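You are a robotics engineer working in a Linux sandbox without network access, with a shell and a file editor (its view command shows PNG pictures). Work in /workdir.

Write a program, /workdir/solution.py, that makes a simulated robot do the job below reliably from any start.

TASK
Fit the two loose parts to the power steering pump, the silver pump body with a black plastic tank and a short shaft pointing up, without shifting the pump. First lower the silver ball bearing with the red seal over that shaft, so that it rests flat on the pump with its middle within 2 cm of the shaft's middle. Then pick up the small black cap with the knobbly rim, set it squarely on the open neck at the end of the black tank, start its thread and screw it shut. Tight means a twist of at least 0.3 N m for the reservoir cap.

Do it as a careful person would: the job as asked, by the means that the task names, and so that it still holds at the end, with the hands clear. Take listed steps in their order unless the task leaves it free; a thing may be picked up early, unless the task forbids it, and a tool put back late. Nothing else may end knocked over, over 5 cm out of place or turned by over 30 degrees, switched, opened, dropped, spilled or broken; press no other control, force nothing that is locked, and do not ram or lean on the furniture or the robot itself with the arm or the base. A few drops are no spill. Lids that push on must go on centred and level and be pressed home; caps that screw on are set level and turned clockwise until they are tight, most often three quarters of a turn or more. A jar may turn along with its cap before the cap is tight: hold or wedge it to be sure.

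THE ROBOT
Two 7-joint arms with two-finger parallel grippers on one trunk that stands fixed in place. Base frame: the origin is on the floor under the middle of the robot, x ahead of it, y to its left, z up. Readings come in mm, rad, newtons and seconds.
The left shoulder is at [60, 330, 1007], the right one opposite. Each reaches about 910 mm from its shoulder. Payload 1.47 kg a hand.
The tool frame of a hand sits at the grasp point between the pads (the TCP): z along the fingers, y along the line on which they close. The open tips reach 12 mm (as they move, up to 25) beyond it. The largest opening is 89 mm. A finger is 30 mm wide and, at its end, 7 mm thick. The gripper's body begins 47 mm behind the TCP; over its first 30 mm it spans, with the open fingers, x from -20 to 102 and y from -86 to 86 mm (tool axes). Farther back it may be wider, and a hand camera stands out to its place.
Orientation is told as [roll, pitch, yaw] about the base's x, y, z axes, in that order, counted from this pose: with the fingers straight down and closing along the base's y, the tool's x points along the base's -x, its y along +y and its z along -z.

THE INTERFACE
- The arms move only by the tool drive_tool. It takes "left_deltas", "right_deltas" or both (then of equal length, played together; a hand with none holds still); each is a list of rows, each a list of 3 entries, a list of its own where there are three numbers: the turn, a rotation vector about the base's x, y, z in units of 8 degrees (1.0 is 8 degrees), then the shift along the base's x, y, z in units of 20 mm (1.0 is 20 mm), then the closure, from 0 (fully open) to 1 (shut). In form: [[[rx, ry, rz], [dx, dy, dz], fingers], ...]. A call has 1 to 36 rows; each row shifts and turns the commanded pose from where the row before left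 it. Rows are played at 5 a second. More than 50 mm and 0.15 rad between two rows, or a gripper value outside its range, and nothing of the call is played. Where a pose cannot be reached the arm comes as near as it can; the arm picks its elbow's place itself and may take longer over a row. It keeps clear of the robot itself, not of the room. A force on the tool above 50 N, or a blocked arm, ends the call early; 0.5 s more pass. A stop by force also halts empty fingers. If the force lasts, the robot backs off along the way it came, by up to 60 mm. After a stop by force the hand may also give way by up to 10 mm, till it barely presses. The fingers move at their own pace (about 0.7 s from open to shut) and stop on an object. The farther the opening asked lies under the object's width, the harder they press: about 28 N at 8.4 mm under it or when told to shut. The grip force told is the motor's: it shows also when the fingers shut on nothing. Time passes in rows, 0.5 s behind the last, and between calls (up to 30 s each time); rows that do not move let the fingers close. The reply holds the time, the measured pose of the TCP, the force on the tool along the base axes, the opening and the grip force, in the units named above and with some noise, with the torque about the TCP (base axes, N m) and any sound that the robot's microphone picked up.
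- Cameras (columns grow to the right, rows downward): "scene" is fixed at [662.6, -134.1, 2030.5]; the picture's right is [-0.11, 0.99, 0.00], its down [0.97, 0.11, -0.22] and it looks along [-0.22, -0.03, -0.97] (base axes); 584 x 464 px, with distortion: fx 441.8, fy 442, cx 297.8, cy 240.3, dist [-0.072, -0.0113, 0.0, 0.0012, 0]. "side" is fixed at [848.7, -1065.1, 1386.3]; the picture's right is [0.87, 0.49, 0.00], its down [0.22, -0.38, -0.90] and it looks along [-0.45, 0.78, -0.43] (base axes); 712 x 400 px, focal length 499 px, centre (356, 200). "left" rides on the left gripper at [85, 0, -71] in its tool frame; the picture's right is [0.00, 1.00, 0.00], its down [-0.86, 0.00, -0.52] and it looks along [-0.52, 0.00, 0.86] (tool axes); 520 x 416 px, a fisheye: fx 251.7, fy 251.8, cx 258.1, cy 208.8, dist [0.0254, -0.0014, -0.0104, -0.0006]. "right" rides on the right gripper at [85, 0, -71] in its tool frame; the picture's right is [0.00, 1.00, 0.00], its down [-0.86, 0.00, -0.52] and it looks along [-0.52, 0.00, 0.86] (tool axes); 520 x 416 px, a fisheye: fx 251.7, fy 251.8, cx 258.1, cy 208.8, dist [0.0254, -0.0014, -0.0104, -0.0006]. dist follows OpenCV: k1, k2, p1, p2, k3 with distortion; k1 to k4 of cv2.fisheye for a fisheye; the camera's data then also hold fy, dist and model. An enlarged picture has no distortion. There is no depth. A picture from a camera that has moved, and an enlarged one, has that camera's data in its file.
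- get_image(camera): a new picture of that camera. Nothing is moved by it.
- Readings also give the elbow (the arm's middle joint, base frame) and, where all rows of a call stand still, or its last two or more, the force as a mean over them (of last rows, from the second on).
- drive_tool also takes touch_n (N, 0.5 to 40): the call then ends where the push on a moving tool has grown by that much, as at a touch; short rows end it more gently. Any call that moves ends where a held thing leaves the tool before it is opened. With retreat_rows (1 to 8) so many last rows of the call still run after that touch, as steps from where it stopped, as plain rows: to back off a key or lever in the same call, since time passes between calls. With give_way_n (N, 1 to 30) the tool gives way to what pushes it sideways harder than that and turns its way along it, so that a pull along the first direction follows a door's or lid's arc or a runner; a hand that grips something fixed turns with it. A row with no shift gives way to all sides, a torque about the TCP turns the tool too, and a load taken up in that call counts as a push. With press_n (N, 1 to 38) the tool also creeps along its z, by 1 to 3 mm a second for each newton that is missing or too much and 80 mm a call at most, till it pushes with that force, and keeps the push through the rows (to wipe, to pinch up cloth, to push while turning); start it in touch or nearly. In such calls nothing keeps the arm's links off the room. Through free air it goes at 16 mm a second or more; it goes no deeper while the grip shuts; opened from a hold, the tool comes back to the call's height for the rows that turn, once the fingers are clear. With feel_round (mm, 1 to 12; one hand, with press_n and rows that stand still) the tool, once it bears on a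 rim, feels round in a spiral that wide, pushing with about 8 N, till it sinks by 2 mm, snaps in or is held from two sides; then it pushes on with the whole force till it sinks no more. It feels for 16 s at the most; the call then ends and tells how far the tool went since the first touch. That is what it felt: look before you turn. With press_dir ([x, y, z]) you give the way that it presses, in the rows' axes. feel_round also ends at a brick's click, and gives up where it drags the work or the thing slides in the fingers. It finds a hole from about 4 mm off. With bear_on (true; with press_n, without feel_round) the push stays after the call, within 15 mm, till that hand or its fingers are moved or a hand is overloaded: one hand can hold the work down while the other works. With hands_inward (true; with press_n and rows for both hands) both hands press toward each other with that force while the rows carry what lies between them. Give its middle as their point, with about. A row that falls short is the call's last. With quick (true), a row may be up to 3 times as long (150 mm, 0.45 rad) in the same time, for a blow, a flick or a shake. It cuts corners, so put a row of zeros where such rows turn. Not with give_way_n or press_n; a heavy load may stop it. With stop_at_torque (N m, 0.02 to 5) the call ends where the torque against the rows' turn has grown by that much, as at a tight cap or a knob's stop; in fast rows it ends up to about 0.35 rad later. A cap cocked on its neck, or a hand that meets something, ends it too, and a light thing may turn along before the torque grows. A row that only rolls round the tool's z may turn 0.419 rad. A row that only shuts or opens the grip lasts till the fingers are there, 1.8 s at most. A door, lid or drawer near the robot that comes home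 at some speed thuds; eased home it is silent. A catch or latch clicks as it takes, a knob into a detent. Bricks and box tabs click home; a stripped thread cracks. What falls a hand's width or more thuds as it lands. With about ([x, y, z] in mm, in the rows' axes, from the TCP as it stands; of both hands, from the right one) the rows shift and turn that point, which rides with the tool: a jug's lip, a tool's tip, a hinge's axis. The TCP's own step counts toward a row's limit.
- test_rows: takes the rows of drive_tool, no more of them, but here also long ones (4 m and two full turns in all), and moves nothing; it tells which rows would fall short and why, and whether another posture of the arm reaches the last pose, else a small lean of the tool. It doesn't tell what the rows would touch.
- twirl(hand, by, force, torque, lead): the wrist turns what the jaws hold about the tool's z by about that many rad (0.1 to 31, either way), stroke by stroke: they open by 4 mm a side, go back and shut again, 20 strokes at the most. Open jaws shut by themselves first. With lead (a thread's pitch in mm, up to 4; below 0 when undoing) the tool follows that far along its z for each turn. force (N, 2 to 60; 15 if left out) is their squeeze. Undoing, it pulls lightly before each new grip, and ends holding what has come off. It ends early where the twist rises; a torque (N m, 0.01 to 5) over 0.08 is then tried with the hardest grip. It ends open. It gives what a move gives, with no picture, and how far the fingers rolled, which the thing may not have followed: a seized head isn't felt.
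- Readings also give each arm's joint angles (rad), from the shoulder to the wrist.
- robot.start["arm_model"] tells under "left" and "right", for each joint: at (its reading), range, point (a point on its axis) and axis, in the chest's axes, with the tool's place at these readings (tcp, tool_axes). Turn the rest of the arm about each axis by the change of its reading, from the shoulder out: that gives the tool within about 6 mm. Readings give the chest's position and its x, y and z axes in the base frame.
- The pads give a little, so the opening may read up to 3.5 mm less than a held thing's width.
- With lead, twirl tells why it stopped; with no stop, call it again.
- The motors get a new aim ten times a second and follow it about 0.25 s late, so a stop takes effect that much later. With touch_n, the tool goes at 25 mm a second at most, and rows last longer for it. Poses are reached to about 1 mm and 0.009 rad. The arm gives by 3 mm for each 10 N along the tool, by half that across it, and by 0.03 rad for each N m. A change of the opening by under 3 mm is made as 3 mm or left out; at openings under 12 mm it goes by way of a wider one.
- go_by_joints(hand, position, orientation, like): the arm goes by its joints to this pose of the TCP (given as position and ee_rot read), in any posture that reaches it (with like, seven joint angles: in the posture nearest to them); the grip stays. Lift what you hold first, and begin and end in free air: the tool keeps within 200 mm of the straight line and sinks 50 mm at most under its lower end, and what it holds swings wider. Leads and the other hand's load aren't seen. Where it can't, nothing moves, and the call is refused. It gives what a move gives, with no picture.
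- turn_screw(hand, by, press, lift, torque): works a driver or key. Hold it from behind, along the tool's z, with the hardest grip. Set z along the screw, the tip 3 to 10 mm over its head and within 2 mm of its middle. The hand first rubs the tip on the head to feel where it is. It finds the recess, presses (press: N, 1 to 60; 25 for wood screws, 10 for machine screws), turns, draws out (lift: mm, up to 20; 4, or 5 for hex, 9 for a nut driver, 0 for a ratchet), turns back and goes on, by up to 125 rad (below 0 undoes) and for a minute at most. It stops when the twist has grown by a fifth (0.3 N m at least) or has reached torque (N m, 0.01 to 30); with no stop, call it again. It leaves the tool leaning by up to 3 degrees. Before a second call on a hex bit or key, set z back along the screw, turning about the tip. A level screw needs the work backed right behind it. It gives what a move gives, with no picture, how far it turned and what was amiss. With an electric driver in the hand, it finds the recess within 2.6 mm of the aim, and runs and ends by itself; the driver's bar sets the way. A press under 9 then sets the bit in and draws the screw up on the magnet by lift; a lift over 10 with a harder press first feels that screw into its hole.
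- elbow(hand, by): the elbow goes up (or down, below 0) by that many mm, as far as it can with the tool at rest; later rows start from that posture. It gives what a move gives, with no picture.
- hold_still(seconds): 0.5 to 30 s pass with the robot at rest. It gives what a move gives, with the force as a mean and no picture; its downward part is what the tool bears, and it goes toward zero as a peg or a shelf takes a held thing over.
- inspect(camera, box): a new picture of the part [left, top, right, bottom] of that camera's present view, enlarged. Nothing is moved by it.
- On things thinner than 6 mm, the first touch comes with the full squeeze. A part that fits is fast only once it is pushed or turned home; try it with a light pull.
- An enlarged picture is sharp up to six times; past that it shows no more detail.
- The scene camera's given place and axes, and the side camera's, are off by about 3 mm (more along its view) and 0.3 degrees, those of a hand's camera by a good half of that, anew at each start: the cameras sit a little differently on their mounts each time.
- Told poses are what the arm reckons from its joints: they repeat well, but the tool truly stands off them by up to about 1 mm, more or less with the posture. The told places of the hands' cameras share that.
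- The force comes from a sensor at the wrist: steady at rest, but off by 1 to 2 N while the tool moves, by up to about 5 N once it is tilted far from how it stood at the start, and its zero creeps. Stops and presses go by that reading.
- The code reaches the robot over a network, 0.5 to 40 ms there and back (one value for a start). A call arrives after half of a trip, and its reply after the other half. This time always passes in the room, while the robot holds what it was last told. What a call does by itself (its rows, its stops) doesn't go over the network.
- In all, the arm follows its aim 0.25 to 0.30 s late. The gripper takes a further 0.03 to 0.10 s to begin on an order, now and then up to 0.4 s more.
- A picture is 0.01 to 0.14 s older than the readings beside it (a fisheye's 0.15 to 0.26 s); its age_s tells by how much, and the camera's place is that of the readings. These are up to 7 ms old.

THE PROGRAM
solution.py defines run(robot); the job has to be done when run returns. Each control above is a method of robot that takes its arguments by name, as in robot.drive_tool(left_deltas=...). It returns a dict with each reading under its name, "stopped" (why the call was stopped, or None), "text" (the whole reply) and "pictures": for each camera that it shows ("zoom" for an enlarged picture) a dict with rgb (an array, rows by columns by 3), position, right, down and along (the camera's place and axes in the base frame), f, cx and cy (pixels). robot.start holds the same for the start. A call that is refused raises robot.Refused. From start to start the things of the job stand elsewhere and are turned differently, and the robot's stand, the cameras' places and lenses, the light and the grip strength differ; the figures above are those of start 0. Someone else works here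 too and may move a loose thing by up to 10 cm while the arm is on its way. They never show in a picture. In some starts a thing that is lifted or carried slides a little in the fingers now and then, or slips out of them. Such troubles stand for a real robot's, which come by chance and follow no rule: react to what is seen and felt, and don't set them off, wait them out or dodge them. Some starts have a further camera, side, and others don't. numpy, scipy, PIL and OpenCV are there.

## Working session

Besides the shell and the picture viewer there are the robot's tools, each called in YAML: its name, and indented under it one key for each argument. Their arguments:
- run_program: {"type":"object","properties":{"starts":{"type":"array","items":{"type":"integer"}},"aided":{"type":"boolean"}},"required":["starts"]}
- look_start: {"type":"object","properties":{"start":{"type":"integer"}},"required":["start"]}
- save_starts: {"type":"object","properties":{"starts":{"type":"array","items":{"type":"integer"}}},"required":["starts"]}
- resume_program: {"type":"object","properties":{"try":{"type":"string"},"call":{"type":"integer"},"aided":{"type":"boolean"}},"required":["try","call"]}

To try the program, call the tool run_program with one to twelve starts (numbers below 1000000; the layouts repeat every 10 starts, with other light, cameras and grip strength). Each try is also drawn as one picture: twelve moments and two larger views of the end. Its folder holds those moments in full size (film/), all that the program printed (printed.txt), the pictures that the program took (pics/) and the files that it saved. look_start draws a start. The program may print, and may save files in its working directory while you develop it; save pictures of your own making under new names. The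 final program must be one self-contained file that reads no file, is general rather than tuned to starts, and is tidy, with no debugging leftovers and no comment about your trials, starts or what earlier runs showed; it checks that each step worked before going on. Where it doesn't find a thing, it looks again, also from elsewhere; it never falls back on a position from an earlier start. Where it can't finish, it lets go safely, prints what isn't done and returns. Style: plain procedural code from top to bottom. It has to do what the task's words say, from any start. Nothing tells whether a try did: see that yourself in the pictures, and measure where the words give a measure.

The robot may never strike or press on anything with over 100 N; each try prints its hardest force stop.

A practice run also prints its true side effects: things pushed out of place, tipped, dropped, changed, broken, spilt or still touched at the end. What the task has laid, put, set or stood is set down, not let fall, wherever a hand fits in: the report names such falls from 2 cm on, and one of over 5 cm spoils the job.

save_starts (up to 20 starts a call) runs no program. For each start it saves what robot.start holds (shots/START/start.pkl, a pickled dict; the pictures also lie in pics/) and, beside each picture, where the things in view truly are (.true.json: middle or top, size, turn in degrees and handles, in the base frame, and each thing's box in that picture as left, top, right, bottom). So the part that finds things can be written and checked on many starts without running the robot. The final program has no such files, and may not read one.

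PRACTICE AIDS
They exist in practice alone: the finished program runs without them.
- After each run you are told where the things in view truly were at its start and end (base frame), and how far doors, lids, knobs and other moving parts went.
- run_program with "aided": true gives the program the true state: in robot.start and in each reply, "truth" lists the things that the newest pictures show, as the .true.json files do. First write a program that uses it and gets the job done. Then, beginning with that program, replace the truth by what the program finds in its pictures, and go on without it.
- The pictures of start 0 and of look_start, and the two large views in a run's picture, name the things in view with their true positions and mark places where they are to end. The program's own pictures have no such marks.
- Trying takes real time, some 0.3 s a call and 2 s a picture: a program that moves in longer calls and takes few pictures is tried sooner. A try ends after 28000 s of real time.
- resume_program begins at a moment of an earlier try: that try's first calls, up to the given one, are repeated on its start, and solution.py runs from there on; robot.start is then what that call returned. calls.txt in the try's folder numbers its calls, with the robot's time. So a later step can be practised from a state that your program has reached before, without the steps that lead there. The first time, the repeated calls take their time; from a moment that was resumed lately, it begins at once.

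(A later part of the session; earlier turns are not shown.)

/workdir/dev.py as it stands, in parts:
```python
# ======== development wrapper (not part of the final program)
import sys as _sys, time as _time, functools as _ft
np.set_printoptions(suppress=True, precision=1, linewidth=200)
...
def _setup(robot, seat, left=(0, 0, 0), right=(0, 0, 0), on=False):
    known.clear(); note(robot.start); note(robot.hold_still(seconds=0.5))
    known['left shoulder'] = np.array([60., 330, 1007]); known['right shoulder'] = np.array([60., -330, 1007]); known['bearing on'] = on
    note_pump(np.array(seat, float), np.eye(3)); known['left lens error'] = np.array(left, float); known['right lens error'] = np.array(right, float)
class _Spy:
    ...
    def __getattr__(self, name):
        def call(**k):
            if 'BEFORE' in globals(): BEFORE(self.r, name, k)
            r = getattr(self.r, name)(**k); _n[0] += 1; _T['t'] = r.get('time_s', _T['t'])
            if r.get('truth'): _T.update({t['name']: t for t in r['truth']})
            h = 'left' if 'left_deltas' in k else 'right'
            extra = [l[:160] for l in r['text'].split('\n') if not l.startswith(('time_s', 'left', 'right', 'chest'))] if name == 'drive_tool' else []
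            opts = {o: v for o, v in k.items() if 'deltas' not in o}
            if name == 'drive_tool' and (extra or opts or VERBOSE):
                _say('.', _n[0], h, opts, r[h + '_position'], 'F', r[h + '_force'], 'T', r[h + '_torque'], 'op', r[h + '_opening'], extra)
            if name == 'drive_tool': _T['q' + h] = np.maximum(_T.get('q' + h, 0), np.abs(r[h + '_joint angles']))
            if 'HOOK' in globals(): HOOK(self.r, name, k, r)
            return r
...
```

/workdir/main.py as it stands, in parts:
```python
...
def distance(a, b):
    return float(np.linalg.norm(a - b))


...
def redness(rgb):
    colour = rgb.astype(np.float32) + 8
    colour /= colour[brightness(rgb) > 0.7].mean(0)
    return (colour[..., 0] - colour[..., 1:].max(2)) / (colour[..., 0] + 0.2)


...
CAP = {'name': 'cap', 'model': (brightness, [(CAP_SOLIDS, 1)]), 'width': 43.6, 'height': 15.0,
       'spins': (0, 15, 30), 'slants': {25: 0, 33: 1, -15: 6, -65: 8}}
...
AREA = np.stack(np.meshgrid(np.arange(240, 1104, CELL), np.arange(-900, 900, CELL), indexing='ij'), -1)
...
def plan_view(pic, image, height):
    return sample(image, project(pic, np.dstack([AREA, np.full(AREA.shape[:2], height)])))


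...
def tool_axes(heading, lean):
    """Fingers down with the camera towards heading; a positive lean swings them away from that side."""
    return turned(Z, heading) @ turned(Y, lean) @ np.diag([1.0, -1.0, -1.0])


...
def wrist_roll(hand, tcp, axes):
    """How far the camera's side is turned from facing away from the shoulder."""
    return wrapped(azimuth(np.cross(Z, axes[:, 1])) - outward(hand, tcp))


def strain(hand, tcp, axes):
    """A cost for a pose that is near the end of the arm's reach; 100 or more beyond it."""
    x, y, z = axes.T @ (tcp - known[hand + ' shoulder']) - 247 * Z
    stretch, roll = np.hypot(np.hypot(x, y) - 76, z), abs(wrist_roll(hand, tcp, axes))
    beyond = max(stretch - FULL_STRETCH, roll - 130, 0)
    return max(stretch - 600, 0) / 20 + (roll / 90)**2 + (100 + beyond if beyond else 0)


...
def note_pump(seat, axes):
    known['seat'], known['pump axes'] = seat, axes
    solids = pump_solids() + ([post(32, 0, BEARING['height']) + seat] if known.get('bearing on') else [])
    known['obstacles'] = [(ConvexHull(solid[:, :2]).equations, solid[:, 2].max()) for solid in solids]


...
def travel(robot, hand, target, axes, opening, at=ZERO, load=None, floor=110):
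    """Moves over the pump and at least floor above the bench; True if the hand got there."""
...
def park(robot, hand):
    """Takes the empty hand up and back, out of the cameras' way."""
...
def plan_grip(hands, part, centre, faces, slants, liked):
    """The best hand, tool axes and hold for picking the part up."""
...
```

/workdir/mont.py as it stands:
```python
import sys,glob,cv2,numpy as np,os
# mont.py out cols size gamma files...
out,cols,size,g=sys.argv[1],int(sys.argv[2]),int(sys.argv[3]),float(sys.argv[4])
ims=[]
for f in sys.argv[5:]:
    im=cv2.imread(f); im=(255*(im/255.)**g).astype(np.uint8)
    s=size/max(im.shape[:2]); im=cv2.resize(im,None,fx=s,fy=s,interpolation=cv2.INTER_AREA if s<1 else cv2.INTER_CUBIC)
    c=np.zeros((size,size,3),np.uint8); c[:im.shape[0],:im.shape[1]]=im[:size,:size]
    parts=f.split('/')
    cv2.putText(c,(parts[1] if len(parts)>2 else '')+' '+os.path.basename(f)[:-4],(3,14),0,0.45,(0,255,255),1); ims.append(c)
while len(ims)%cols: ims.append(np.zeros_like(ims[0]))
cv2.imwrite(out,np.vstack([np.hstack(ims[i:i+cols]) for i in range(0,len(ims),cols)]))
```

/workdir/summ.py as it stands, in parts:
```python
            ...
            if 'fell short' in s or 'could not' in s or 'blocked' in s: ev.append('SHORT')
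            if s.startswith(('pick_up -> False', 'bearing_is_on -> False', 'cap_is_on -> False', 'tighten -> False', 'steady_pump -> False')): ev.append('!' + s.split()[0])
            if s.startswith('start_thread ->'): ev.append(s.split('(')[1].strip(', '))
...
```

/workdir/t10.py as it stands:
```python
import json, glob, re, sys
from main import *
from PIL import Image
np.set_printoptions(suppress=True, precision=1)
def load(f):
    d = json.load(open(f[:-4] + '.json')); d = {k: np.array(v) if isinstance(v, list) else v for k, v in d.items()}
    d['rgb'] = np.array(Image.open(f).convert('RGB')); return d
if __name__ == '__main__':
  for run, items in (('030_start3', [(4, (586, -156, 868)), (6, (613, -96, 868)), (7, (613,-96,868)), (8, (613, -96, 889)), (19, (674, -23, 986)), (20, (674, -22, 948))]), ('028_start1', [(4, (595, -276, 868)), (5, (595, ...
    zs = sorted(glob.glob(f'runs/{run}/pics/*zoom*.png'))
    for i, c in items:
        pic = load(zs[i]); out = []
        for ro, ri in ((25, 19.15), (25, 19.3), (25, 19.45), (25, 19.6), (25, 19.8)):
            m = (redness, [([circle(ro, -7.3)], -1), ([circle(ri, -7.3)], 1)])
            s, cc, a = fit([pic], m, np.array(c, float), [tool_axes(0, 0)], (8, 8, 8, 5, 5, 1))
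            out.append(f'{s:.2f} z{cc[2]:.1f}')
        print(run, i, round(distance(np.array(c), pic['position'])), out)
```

```bash
cd /workdir && for r in 11 14 19; do echo == $r; grep "TRUE\|DROP\|plan_grip\|pick_up ->\|start_thread ->\|bearing_is_on ->" runs/035_start$r/log.txt | sed "s/'size': \[[^]]*\], //; s/, 'foot_top_z.*//; s/'centre': //; s/^ *//; s/plan_grip -> //; s/pick_up -> //" | cut -c1-70 | awk '{printf "%s; ", $0} /^(True|False)/{print ""}' | uniq | head -12; done
```

```text
== 11
TRUE {[595.0, -276.0, 868.0], 'yaw': -139.0, 'tilt': 0; (right, [0.23, 0.11, -0.97], ([-3.2  0.  16.8], -15)); True; 
DROP bearing 10 14; bearing_is_on -> False; TRUE {[621.0, -212.0, 868.0], 'yaw': 85.0, 'tilt': 180; (right, [0.24, 0.11, -0.97], ([-3.2  0.  16.8], -15)); True; 
DROP bearing 6 11; bearing_is_on -> False; TRUE {[647.0, -202.0, 868.0], 'yaw': -97.0, 'tilt': 0; (right, [0.25, 0.08, -0.97], ([-3.2  0.  16.8], -15)); True; 
bearing_is_on -> True; TRUE {[620.0, 270.0, 867.0], 'yaw': -90.0, 'tilt': 0; (left, [-0.13, 0.4, -0.91], ([ 6.1  0.  21. ], 25)); True; 
DROP cap 12 14; start_thread -> (slipped, ([ 6.1  0.  21. ], 25)); TRUE {[648.0, 136.0, 867.0], 'yaw': -43.0, 'tilt': 0; (left, [-0.16, -0.39, -0.91], ([ 6.1  0.  21. ], 25)); True; 
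DROP cap 25 30; start_thread -> (slipped, ([ 6.1  0.  21. ], 25)); TRUE {[665.0, 120.0, 867.0], 'yaw': -157.0, 'tilt': 0; (left, [-0.11, -0.41, -0.91], ([ 6.1  0.  21. ], 25)); False; 
TRUE {[665.0, 120.0, 867.0], 'yaw': -157.0, 'tilt': 0; (left, [-0.11, -0.41, -0.91], ([ 6.1  0.  21. ], 25)); False; 
TRUE {[665.0, 120.0, 867.0], 'yaw': -157.0, 'tilt': 0; (left, [-0.14, -0.4, -0.91], ([ 6.1  0.  21. ], 25)); False; 
TRUE {[665.0, 120.0, 867.0], 'yaw': -157.0, 'tilt': 0; (left, [-0.11, -0.41, -0.91], ([ 6.1  0.  21. ], 25)); False; 
TRUE {[665.0, 120.0, 867.0], 'yaw': -157.0, 'tilt': 0; (left, [-0.08, -0.42, -0.91], ([ 6.1  0.  21. ], 25)); False; 
TRUE {[665.0, 120.0, 867.0], 'yaw': -157.0, 'tilt': 0; (left, [-0.11, -0.41, -0.91], ([ 6.1  0.  21. ], 25)); False; 
TRUE {[665.0, 120.0, 867.0], 'yaw': -157.0, 'tilt': 0; (left, [-0.1, -0.41, -0.91], ([ 6.1  0.  21. ], 25)); False; 
== 14
TRUE {[711.0, -177.0, 868.0], 'yaw': 26.0, 'tilt': 0; (right, [0.08, 0.25, -0.97], ([-3.2  0.  16.8], -15)); False; 
TRUE {[713.0, -177.0, 868.0], 'yaw': 24.0, 'tilt': 0; (right, [0.11, 0.24, -0.97], ([-3.2  0.  16.8], -15)); False; 
TRUE {[714.0, -177.0, 868.0], 'yaw': 26.0, 'tilt': 0; (right, [0.13, 0.22, -0.97], ([-3.2  0.  16.8], -15)); True; 
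DROP bearing 11 11; bearing_is_on -> False; TRUE {[712.0, -168.0, 868.0], 'yaw': 23.0, 'tilt': 0; (right, [0.09, 0.24, -0.97], ([-3.2  0.  16.8], -15)); True; 
DROP bearing 7 9; bearing_is_on -> False; TRUE {[703.0, -157.0, 868.0], 'yaw': 22.0, 'tilt': 0; (right, [0.08, 0.25, -0.97], ([-3.2  0.  16.8], -15)); True; 
bearing_is_on -> False; TRUE {[686.0, -148.0, 868.0], 'yaw': 22.0, 'tilt': 0; (right, [-0.05, 0.25, -0.97], ([ 3.2  0.  16.8], 15)); True; 
bearing_is_on -> True; TRUE {[620.0, 270.0, 867.0], 'yaw': -90.0, 'tilt': 0; (left, [-0.09, 0.41, -0.91], ([ 6.1  0.  21. ], 25)); True; 
DROP cap 3 14; start_thread -> (slipped, ([ 6.1  0.  21. ], 25)); TRUE {[627.0, 242.0, 867.0], 'yaw': -86.0, 'tilt': 0; (left, [-0.26, 0.33, -0.91], ([ 6.1  0.  21. ], 25)); True; 
DROP cap 1 15; start_thread -> (slipped, ([ 6.1  0.  21. ], 25)); TRUE {[630.0, 233.0, 867.0], 'yaw': -87.0, 'tilt': 0; (left, [-0.25, 0.34, -0.91], ([ 6.1  0.  21. ], 25)); True; 
start_thread -> (started, ([ 4.2  0.  21.5], 25.02)); 
== 19
TRUE {[713.0, -416.0, 868.0], 'yaw': -170.0, 'tilt': 0; (right, [0.25, 0.06, -0.97], ([-3.2  0.  16.8], -15)); False; 
TRUE {[734.0, -365.0, 868.0], 'yaw': -156.0, 'tilt': 0; (right, [0.25, 0.07, -0.97], ([-3.2  0.  16.8], -15)); False; 
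TRUE {[733.0, -366.0, 868.0], 'yaw': -156.0, 'tilt': 0; (right, [0.24, 0.1, -0.97], ([-3.2  0.  16.8], -15)); True; 
DROP bearing 14 17; bearing_is_on -> False; TRUE {[731.0, -267.0, 868.0], 'yaw': -155.0, 'tilt': 0; (right, [0.24, 0.11, -0.97], ([-3.2  0.  16.8], -15)); False; 
TRUE {[732.0, -268.0, 868.0], 'yaw': -155.0, 'tilt': 0; (right, [0.25, 0.07, -0.97], ([-3.2  0.  16.8], -15)); True; 
DROP bearing 12 13; bearing_is_on -> True; TRUE {[670.0, 270.0, 867.0], 'yaw': -90.0, 'tilt': 0; (left, [-0.1, 0.41, -0.91], ([ 6.1  0.  21. ], 25)); True; 
DROP cap 6 14; start_thread -> (slipped, ([ 6.1  0.  21. ], 25)); TRUE {[682.0, 198.0, 867.0], 'yaw': -76.0, 'tilt': 0; (left, [-0.1, -0.41, -0.91], ([ 6.1  0.  21. ], 25)); False; 
TRUE {[682.0, 198.0, 867.0], 'yaw': -76.0, 'tilt': 0; (left, [-0.1, -0.41, -0.91], ([ 6.1  0.  21. ], 25)); False; 
TRUE {[682.0, 198.0, 867.0], 'yaw': -76.0, 'tilt': 0; (left, [-0.09, -0.41, -0.91], ([ 6.1  0.  21. ], 25)); False; 
TRUE {[682.0, 198.0, 867.0], 'yaw': -76.0, 'tilt': 0; (left, [0.3, 0.3, -0.91], ([ 6.1  0.  21. ], 25)); True; 
DROP cap 2 15; start_thread -> (slipped, ([ 6.1  0.  21. ], 25)); TRUE {[684.0, 191.0, 867.0], 'yaw': -73.0, 'tilt': 0; (left, [-0.18, -0.38, -0.91], ([ 6.1  0.  21. ], 25)); 
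```

```bash
cd /workdir && sed -n '/^def spot_bearing/,/^def spot_cap/p' main.py; python mont.py v/m1.png 3 420 0.7 runs/035_start15/fit12.jpg runs/035_start15/fit15.jpg runs/035_start11/fit36.jpg
```

```text
def spot_bearing(pic):
    """The place of the clearest red ring of the seal's size, on the bench or on the pump."""
    image = cv2.GaussianBlur(redness(pic['rgb']), (0, 0), 0.7)
    found = []
    for height in bench() + np.array([15, 55, 95]):
        plan = plan_view(pic, image, height)
        inner, ring, outer = (np.array([np.roll(plan, np.round(point[:2] / CELL).astype(int), (0, 1))
                                        for point in circle(radius)[::3]]) for radius in (9, 22, 35))
        _, score, _, (column, row) = cv2.minMaxLoc(np.sort(ring - np.maximum(inner, outer), 0)[3])
        place = np.append(AREA[row, column], height - 7)
        if score > 0.012 and (height < bench() + 20 or rise_needed(place[None] - 40 * Z, 15, -99) > 0):
            found.append(place)
    return found


def spot_cap(pic):
```

View /workdir/v/m1.png

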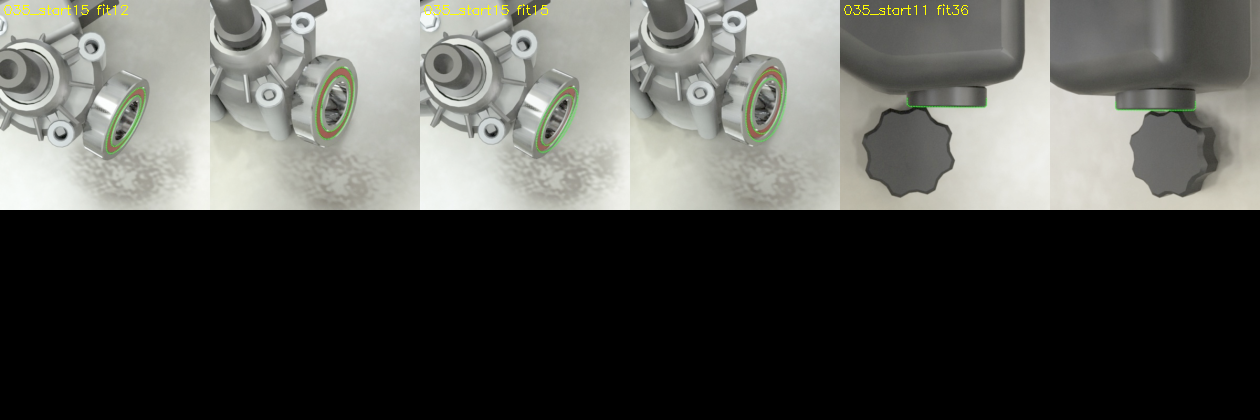

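```bash
cd /workdir && grep -A3 "#162 pick_up" runs/035_start11/log.txt | cut -c1-420; grep -A3 "#139 pick_up" runs/035_start19/log.txt | cut -c1-420; grep "^ *\. " runs/035_start15/log.txt | grep -v "^ *\. \(6[1-9]\|[7-9]\)" | tail -3 | cut -c1-420
```

```text
 286s #162 pick_up left cap [664.7 120.1 867.2] [0.0, 0.0, -1.0] [-0.11, -0.41, -0.91] ([ 6.1  0.  21. ], 25)
  pick_up -> False
 290s #163 find_part cap [664.7 120.1 867.2] left
   parked left [0.288, 1.002, 0.305, 0.424, -0.284, 1.963, 0.733] [317.8, 237.2, 1122.0]
 237s #139 pick_up left cap [681.6 197.7 865.9] [-0.0, -0.0, -1.0] [-0.1, -0.41, -0.91] ([ 6.1  0.  21. ], 25)
  pick_up -> False
 242s #140 find_part cap [681.6 197.7 865.9] left
   parked left [0.291, 0.984, 0.094, 0.443, -0.208, 1.915, 0.483] [320.1, 247.0, 1125.1]
   . 28 right {'touch_n': 5} [567.4, -382.3, 883.9] F [0.1, -0.1, 0.0] T [0.01, 0.05, -0.01] op 76.8 []
   . 59 right {} [616.7, -195.4, 933.1] F [-0.3, -0.8, 0.3] T [-0.02, 0.03, -0.05] op 76.8 ['the right forearm leant on something, up to 48 N', 'hardest press of base, trunk or arm so far: 48 N']
   . 60 right {'touch_n': 5} [616.9, -195.9, 933.7] F [-0.5, -0.6, 0.2] T [0.0, 0.03, -0.08] op 76.8 ['the right forearm leant on something, up to 57 N', 'hardest press of base, trunk or arm so far: 56 N', 'stops so far: 1', 'stopped in row 2 (right hand): the arm was blocked (forearm on something outside); the commanded pose is now the measured one']
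```

```bash
cd /workdir && cat > e1.py <<'EOF'

def HOOK(robot, name, k, r):
    print(name, len(k.get('left_deltas', [])), r.get('left_position'), r.get('left_ee_rot'), r.get('left_joint angles'), r['stopped'], [l[:300] for l in r['text'].split('\n') if not re.match(r'(time_s|(left|right)_(position|ee_rot|force|torque|opening|grip_force|joint angles|elbow)|chest)', l)])
import re
def _run(robot):
    _setup(robot, [724, -73, 939.5], on=True)
    centre = np.array([681.6, 197.7, 867]); lying = tool_axes(0, 0)
    hand, axes, hold = plan_grip(['left'], CAP, centre, [-Z, Z], CAP['slants'], lambda _: tool_axes(-90, 0))
    print(axes.round(2).tolist(), strain(hand, centre - axes @ hold[0], axes), wrist_roll(hand, centre, axes))
    print(travel(robot, hand, centre + 40 * Z, axes, 58, hold[0]), centre + 40 * Z - axes @ hold[0])
    park(robot, hand)
EOF
cat main.py dev.py e1.py > solution.py
```

```text
(no output)
```

resume_program:
  try: "035_start19"
  call: 139
  aided: true

```text
start 19: the program ran to its end; ended at 248 s after 4 calls; force stops 0; side effects: steering pump is still touched; picture: runs/036_start19/film.png
truly, at the start (base frame, mm): sealed ball bearing middle [713.0, -416.0, 868.0], turned -170.0 degrees; power steering pump middle [746.0, -6.0, 900.0], turned 0.0 degrees; reservoir cap middle [670.0, 270.0, 867.0], turned -90.0 degrees; pump shaft middle [724.0, -73.0, 953.0], turned to 0.0 degrees (shut 0.0, open 360.0)
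truly, at the end (base frame, mm): sealed ball bearing middle [724.0, -71.0, 948.0], turned -154.0 degrees; power steering pump middle [746.0, -6.0, 900.0], turned 0.0 degrees; pump shaft middle [724.0, -72.0, 953.0], turned to -0.0 degrees (shut 0.0, open 360.0); bare steel backing plate middle [885.0, 50.0, 865.0], turned -90.0 degrees; reservoir cap middle [682.0, 198.0, 867.0], turned -76.0 degrees; wire brush middle [885.0, 320.0, 880.0], turned -90.0 degrees; machined pump bracket middle [1081.0, 97.0, 871.0], turned -90.0 degrees; intake tube middle [1066.0, -282.0, 911.0], turned -90.0 degrees; hose clamp middle [1137.0, -67.0, 866.0], turned -90.0 degrees; hose clamp middle [1143.0, -62.0, 879.0], turned -90.0 degrees; steering hose fitting middle [1091.0, 233.0, 870.0], turned -90.0 degrees
truly, parts that move: pump shaft turns from 0 (shut) to 360 (open) degrees: 0 at the start, 0 to 0 on the way, -0 at the end
hold_still 0 [645.6, 147.0, 980.6] [-0.594, 0.372, 1.332] [-0.843, 0.34, 1.155, 2.098, 0.084, 0.291, -1.578] None ['left_mean force: [0.07, -0.41, 0.35]', 'right_mean force: [-7.19, -4.9, 19.44]', 'right_still pressing with: 20']
[[-0.64, -0.71, 0.3], [-0.64, 0.71, 0.3], [-0.42, 0.0, -0.91]] 1.8596658612345862 -122.98458159304433
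drive_tool 14 [679.2, 195.4, 928.6] [0.002, -0.44, 0.786] [-0.206, 0.557, 0.689, 1.597, -0.871, 1.084, -1.559] None ['right_still pressing with: 20', "left joints allow a turn about the tool's z of: [1.571, -4.887]"]
True [679.3 195.4 928.6]
drive_tool 4 [678.5, 195.5, 1009.6] [0.0, -0.438, 0.786] [-0.201, 0.485, 0.719, 1.471, -0.775, 1.232, -1.674] None ['right_still pressing with: 20', "left joints allow a turn about the tool's z of: [1.396, -4.887]"]
drive_tool 21 [350.5, 329.4, 1176.2] [0.002, 0.174, -3.136] [-0.675, -0.777, 0.346, 2.063, 0.311, 1.655, -0.347] None ['right_still pressing with: 20', "left joints allow a turn about the tool's z of: [4.538, -4.538]"]
```

```bash
cd /workdir && python - <<'EOF'
d = open('dev.py').read()
d = d.replace("if not l.startswith(('time_s', 'left', 'right', 'chest'))]", "if not _re.match(r'(time_s|(left|right)(_| joints allow)|chest|hardest|stops so)', l)]").replace("import sys as _sys,", "import re as _re, sys as _sys,").replace("l[:160]", "l[:260]")
open('dev.py', 'w').write(d)
e = open('e1.py').read()
e = e.replace("    print(axes.round", "    axes = tool_axes(76, 25)\n    print(axes.round")
open('e1.py', 'w').write(e)
EOF
cat main.py dev.py e1.py > solution.py
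```

```text
(no output)
```

resume_program:
  try: "035_start19"
  call: 139
  aided: true

```text
start 19: the program ran to its end; ended at 244 s after 3 calls; force stops 0; side effects: steering pump is still touched; picture: runs/037_start19/film.png
truly, at the start (base frame, mm): sealed ball bearing middle [713.0, -416.0, 868.0], turned -170.0 degrees; power steering pump middle [746.0, -6.0, 900.0], turned 0.0 degrees; reservoir cap middle [670.0, 270.0, 867.0], turned -90.0 degrees; pump shaft middle [724.0, -73.0, 953.0], turned to 0.0 degrees (shut 0.0, open 360.0)
truly, at the end (base frame, mm): sealed ball bearing middle [724.0, -71.0, 948.0], turned -154.0 degrees; power steering pump middle [746.0, -6.0, 900.0], turned 0.0 degrees; pump shaft middle [724.0, -72.0, 953.0], turned to -0.0 degrees (shut 0.0, open 360.0); reservoir cap middle [682.0, 198.0, 867.0], turned -76.0 degrees; bare steel backing plate middle [885.0, 50.0, 865.0], turned -90.0 degrees; wire brush middle [885.0, 320.0, 880.0], turned -90.0 degrees; machined pump bracket middle [1081.0, 97.0, 871.0], turned -90.0 degrees; intake tube middle [1066.0, -282.0, 911.0], turned -90.0 degrees; hose clamp middle [1137.0, -67.0, 866.0], turned -90.0 degrees; hose clamp middle [1143.0, -62.0, 879.0], turned -90.0 degrees; steering hose fitting middle [1091.0, 233.0, 870.0], turned -90.0 degrees
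truly, parts that move: pump shaft turns from 0 (shut) to 360 (open) degrees: 0 at the start, 0 to 0 on the way, -0 at the end
hold_still 0 [645.3, 147.2, 980.7] [-0.594, 0.372, 1.332] [-0.843, 0.34, 1.155, 2.098, 0.084, 0.291, -1.578] None ['left_mean force: [0.07, -0.41, 0.35]', 'right_mean force: [-7.19, -4.9, 19.44]', 'right_still pressing with: 20']
[[0.22, 0.97, -0.1], [0.88, -0.24, -0.41], [-0.42, 0.0, -0.91]] 0.9498910406859499 88.01541840695563
drive_tool 29 [666.3, 167.5, 995.2] [-0.206, -0.113, -2.96] [0.265, 1.065, 0.337, 0.311, -0.428, 1.983, 0.499] None ['left hand out of reach, approached as far as the arm can: row 18 (row 18: the arm is stretched; short by 5.0 mm and 0.122 rad)', 'right_still pressing with: 20', "left joints allow a turn about the tool's z of: [3.491, -2.618]"]
False [682.4 200.9 928.6]
drive_tool 15 [665.3, 166.9, 999.0] [-0.206, -0.111, -2.96] [0.26, 1.042, 0.337, 0.344, -0.422, 1.974, 0.504] None ['left hand out of reach, approached as far as the arm can: row 1 (row 1: the arm is stretched; short by 20.0 mm and 0.0 rad)', 'right_still pressing with: 20', "left joints allow a turn about the tool's z of: [3.665, -2.618]"]
```

```bash
cd /workdir && cat > e1.py <<'EOF'

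def _run(robot):
    r = robot.hold_still(seconds=0.5)
    print(r['right_position'], r['right_joint angles'], r['right_elbow'])
    from PIL import Image
    Image.fromarray(robot.get_image(camera='scene')['pictures']['scene']['rgb']).save('sc.png')
EOF
cat main.py dev.py e1.py > solution.py; python - <<'EOF'
import pickle, numpy as np
np.set_printoptions(suppress=True, precision=1)
m = pickle.load(open('shots/15/start.pkl','rb'))['arm_model']['right']
print({k: np.array(v).tolist() for k, v in m.items() if k in ('range',)})
EOF
```

```text
{'range': [[-3.05433, 3.05433], [-2.02458, 2.05949], [-3.05433, 3.05433], [-0.05236, 3.15905], [-3.05433, 3.05433], [-1.65806, 3.10669], [-3.05433, 3.05433]]}
```

resume_program:
  try: "035_start15"
  call: 59
  aided: true

```text
start 15: the program ran to its end; ended at 95 s after 2 calls; force stops 0; side effects: none; picture: runs/038_start15/film.png
truly, at the start (base frame, mm): sealed ball bearing middle [568.0, -381.0, 868.0], turned 77.0 degrees; power steering pump middle [646.0, -56.0, 900.0], turned 0.0 degrees; pump shaft middle [624.0, -123.0, 953.0], turned to 0.0 degrees (shut 0.0, open 360.0); reservoir cap middle [570.0, 220.0, 867.0], turned -90.0 degrees
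truly, at the end (base frame, mm): sealed ball bearing middle [616.0, -178.0, 891.0], turned 59.0 degrees; power steering pump middle [646.0, -56.0, 900.0], turned 0.0 degrees; pump shaft middle [624.0, -122.0, 953.0], turned to -0.0 degrees (shut 0.0, open 360.0); bare steel backing plate middle [785.0, 0.0, 865.0], turned -90.0 degrees; intake tube middle [966.0, -332.0, 911.0], turned -90.0 degrees; reservoir cap middle [570.0, 220.0, 867.0], turned -90.0 degrees; hose clamp middle [1037.0, -117.0, 866.0], turned -90.0 degrees; hose clamp middle [1043.0, -112.0, 879.0], turned -90.0 degrees
truly, parts that move: pump shaft turns from 0 (shut) to 360 (open) degrees: 0 at the start, 0 to 0 on the way, -0 at the end
[617.0, -195.3, 932.6] [1.841, -1.752, -1.628, 2.023, -0.421, 0.658, -1.4] [187.1, -593.0, 951.0]
```

```bash
cd /workdir && cat > t12.py <<'EOF'
import pickle, numpy as np
from scipy.spatial.transform import Rotation as R
np.set_printoptions(suppress=True, precision=0)
S = pickle.load(open('shots/15/start.pkl','rb'))
def fk(h, q):
    m = S['arm_model'][h]; P = np.array(m['point'], float); A = np.array(m['axis'], float); P = np.vstack([P, m['tcp']])
    for i in range(7):
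        r = R.from_rotvec(A[i] * (q[i] - m['at'][i])).as_matrix()
        P[i + 1:] = (P[i + 1:] - P[i]) @ r.T + P[i]; A[i + 1:] = A[i + 1:] @ r.T
    return P + np.array(S['chest position'])
if __name__ == '__main__': print(fk('right', [1.841, -1.752, -1.628, 2.023, -0.421, 0.658, -1.4]))
EOF
python t12.py; ls runs/038_start15/
```

```text
[[  60. -330. 1007.]
 [  60. -330. 1007.]
 [ 137. -608.  954.]
 [ 187. -593.  951.]
 [ 494. -423.  946.]
 [ 494. -423.  946.]
 [ 587. -342.  950.]
 [ 617. -196.  932.]]
calls.txt
film
film.png
log.txt
pics
printed.txt
sc.png
solution.py
```

View /workdir/runs/038_start15/sc.png

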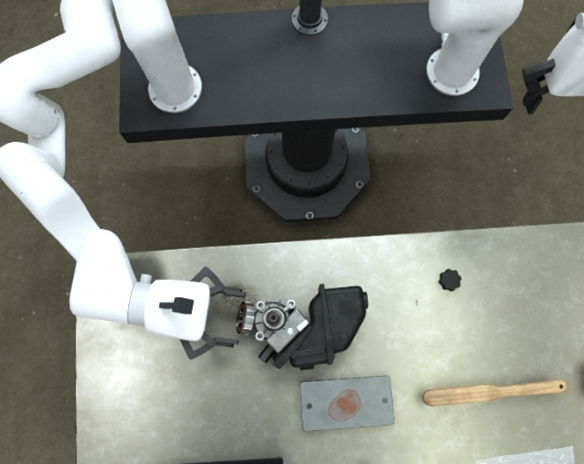

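```bash
cd /workdir && grep -l "leant" runs/0[23]*/log.txt; cat > t13.py <<'EOF'
from t10 import *
note_pump(np.array([624., -123, 940]), np.eye(3))
fs = [f for f in sorted(glob.glob('runs/035_start15/pics/*.png')) if 'zoom' not in f][-7:]
ims = []
for f in fs:
    pic = load(f)
    plan = plan_view(pic, cv2.GaussianBlur(redness(pic['rgb']), (0, 0), 0.7), 890)
    sm = cv2.GaussianBlur(plan, (0, 0), 3)
    peaks = (sm == cv2.dilate(sm, np.ones((21, 21)))) & (sm > 0.015)
    print(f[-14:], [(AREA[r, c].astype(int).tolist(), round(float(sm[r, c]), 3)) for r, c in zip(*np.nonzero(peaks)) if distance(AREA[r, c], np.array([600, -150])) < 330])
    ims.append(np.clip(plan[60:260, 180:420] * 1000 + 60, 0, 255).astype(np.uint8))
cv2.imwrite('v/m1.png', np.vstack([np.hstack(ims[:4]), np.hstack(ims[3:])]))
EOF
timeout 100 python t13.py
```

```text
runs/035_start15/log.txt
/078_scene.png [([339, -261], 0.05), ([366, -333], 0.048), ([378, -252], 0.051), ([417, 99], 0.048), ([429, -399], 0.05), ([441, -291], 0.05), ([447, 39], 0.046), ([588, -192], 0.036), ([630, -198], 0.036), ([780, -9], 0.165)]
/081_right.png [([372, 21], 0.04), ([456, 72], 0.041), ([459, -249], 0.05), ([459, -3], 0.041), ([597, -183], 0.059), ([633, -189], 0.052), ([780, -12], 0.168)]
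/086_right.png [([372, 48], 0.04), ([378, -345], 0.04), ([453, -327], 0.041), ([459, -240], 0.05), ([459, 21], 0.041), ([462, 126], 0.04), ([594, -186], 0.029), ([636, -195], 0.02), ([780, -9], 0.166)]
s/091_left.png [([369, -183], 0.04), ([378, -333], 0.044), ([414, -381], 0.043), ([429, -198], 0.043), ([456, -321], 0.043), ([456, -240], 0.043), ([456, -24], 0.048), ([459, -390], 0.045), ([561, -171], 0.021), ([777, 6], 0.173)]
/096_right.png [([357, -354], 0.036), ([399, -237], 0.017), ([450, -3], 0.047), ([456, -438], 0.051), ([594, -174], 0.103), ([636, -186], 0.103), ([747, 78], 0.016), ([780, -27], 0.169), ([828, -126], 0.016), ([849, -69], 0.016), ([855, 39], 0.016)]
s/109_left.png [([309, -219], 0.044), ([324, -273], 0.044), ([333, -168], 0.045), ([375, -99], 0.045), ([387, -180], 0.046), ([411, -282], 0.046), ([426, -81], 0.045), ([441, -192], 0.047), ([447, 0], 0.043), ([456, 48], 0.042), ([459, 126], 0.043), ([564, -159], 0.019), ([777, 21], 0.172)]
s/111_side.png [([513, 168], 0.037), ([570, -156], 0.116), ([639, -204], 0.088), ([807, -30], 0.162)]
```

View /workdir/v/m1.png

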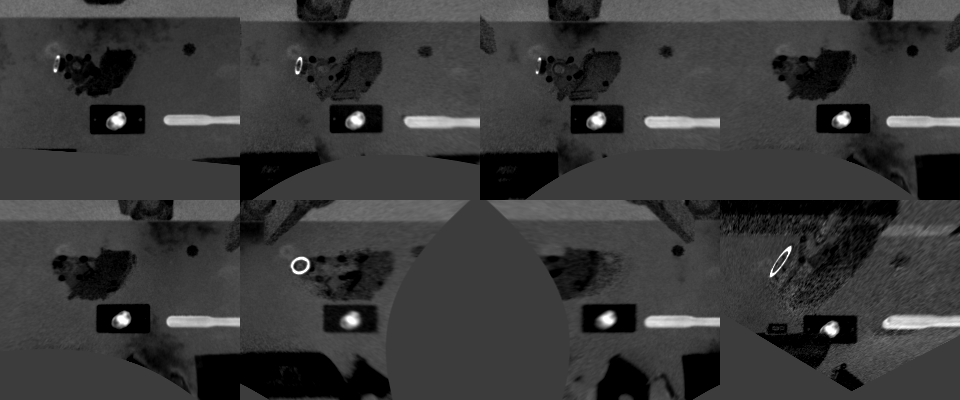

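```bash
cd /workdir && cat > t13.py <<'EOF'
from t10 import *
import pickle
def peaks(pic, h):
    plan = plan_view(pic, cv2.GaussianBlur(redness(pic['rgb']), (0, 0), 0.7), h)
    lines = cv2.morphologyEx(plan, cv2.MORPH_TOPHAT, np.ones((5, 5), np.uint8))
    sm = cv2.GaussianBlur(np.maximum(lines - 0.06, 0), (0, 0), 8)
    pk = (sm == cv2.dilate(sm, np.ones((21, 21)))) & (sm > 0.0003)
    return sorted([(round(float(sm[r, c]) * 1000, 1), AREA[r, c]) for r, c in zip(*np.nonzero(pk))], key=lambda e: -e[0])
fs = [f for f in sorted(glob.glob('runs/035_start15/pics/*.png')) if 'zoom' not in f][-7:]
for f in fs: print(f[-14:], [(s, p.astype(int).tolist()) for s, p in peaks(load(f), 875)[:3]])
out = []
for n in range(40):
    f = glob.glob(f'shots/{n}/pics/*scene.png')[0]
    t = [e for e in (lambda j: j if isinstance(j, list) else j['things'])(json.load(open(f[:-4] + '.true.json'))) if 'bearing' in e['name']]
    if not t: continue
    c = np.array(t[0]['centre'][:2]); P = peaks(load(f), 875)
    good = [(s, round(distance(p, c))) for s, p in P if distance(p, c) < 40]; bad = [(s, p.astype(int).tolist()) for s, p in P if distance(p, c) >= 40]
    out.append(f'{good[:1]}{bad[:1]}')
print(' '.join(out))
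EOF
timeout 200 python t13.py
```

```text
/078_scene.png [(3.3, [618, -195])]
/081_right.png [(8.4, [615, -186])]
/086_right.png [(2.4, [606, -186])]
s/091_left.png [(5.0, [570, 897]), (2.1, [777, 681])]
/096_right.png [(32.0, [615, -168])]
s/109_left.png [(18.5, [777, 657]), (9.1, [1101, 132])]
s/111_side.png [(20.7, [549, -144]), (16.1, [606, -183]), (3.7, [552, 897])]
[(9.3, 11)][] [(26.2, 8)][(0.6, [663, -33])] [(13.8, 4)][] [(22.8, 10)][] [(37.0, 4)][(3.1, [828, 201])] [(29.8, 7)][(12.0, [1101, 129])] [(10.0, 3)][] [(35.4, 5)][(11.4, [1101, 129])] [(4.9, 13)][] [(20.5, 5)][] [(27.8, 9)][] [(38.8, 7)][(3.5, [669, 897])] [(22.6, 6)][] [(50.0, 4)][(0.8, [1032, 390])] [(45.7, 6)][(13.5, [765, 897])] [(15.9, 3)][] [(30.1, 3)][] [(18.9, 8)][(0.7, [768, 216])] [(28.2, 4)][] [(14.1, 7)][] [(21.0, 4)][(4.2, [831, 144])] [(39.5, 9)][(0.3, [690, 897])] [(18.1, 18)][] [(10.7, 6)][(0.9, [834, 111])] [(30.3, 4)][(0.4, [240, -96])] [(11.7, 2)][] [(37.6, 2)][(9.1, [1101, 180])] [(29.7, 7)][(7.7, [1101, 117])] [(16.6, 9)][] [(24.7, 5)][] [(33.3, 3)][(0.4, [834, 414])] [(24.4, 3)][] [(33.8, 8)][(0.3, [774, 465])] [(40.5, 10)][] [(34.1, 4)][] [(3.1, 15)][(1.2, [774, 243])] [(28.2, 6)][] [(27.4, 8)][] [(14.1, 4)][] [(20.9, 2)][(0.5, [885, 450])]
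```

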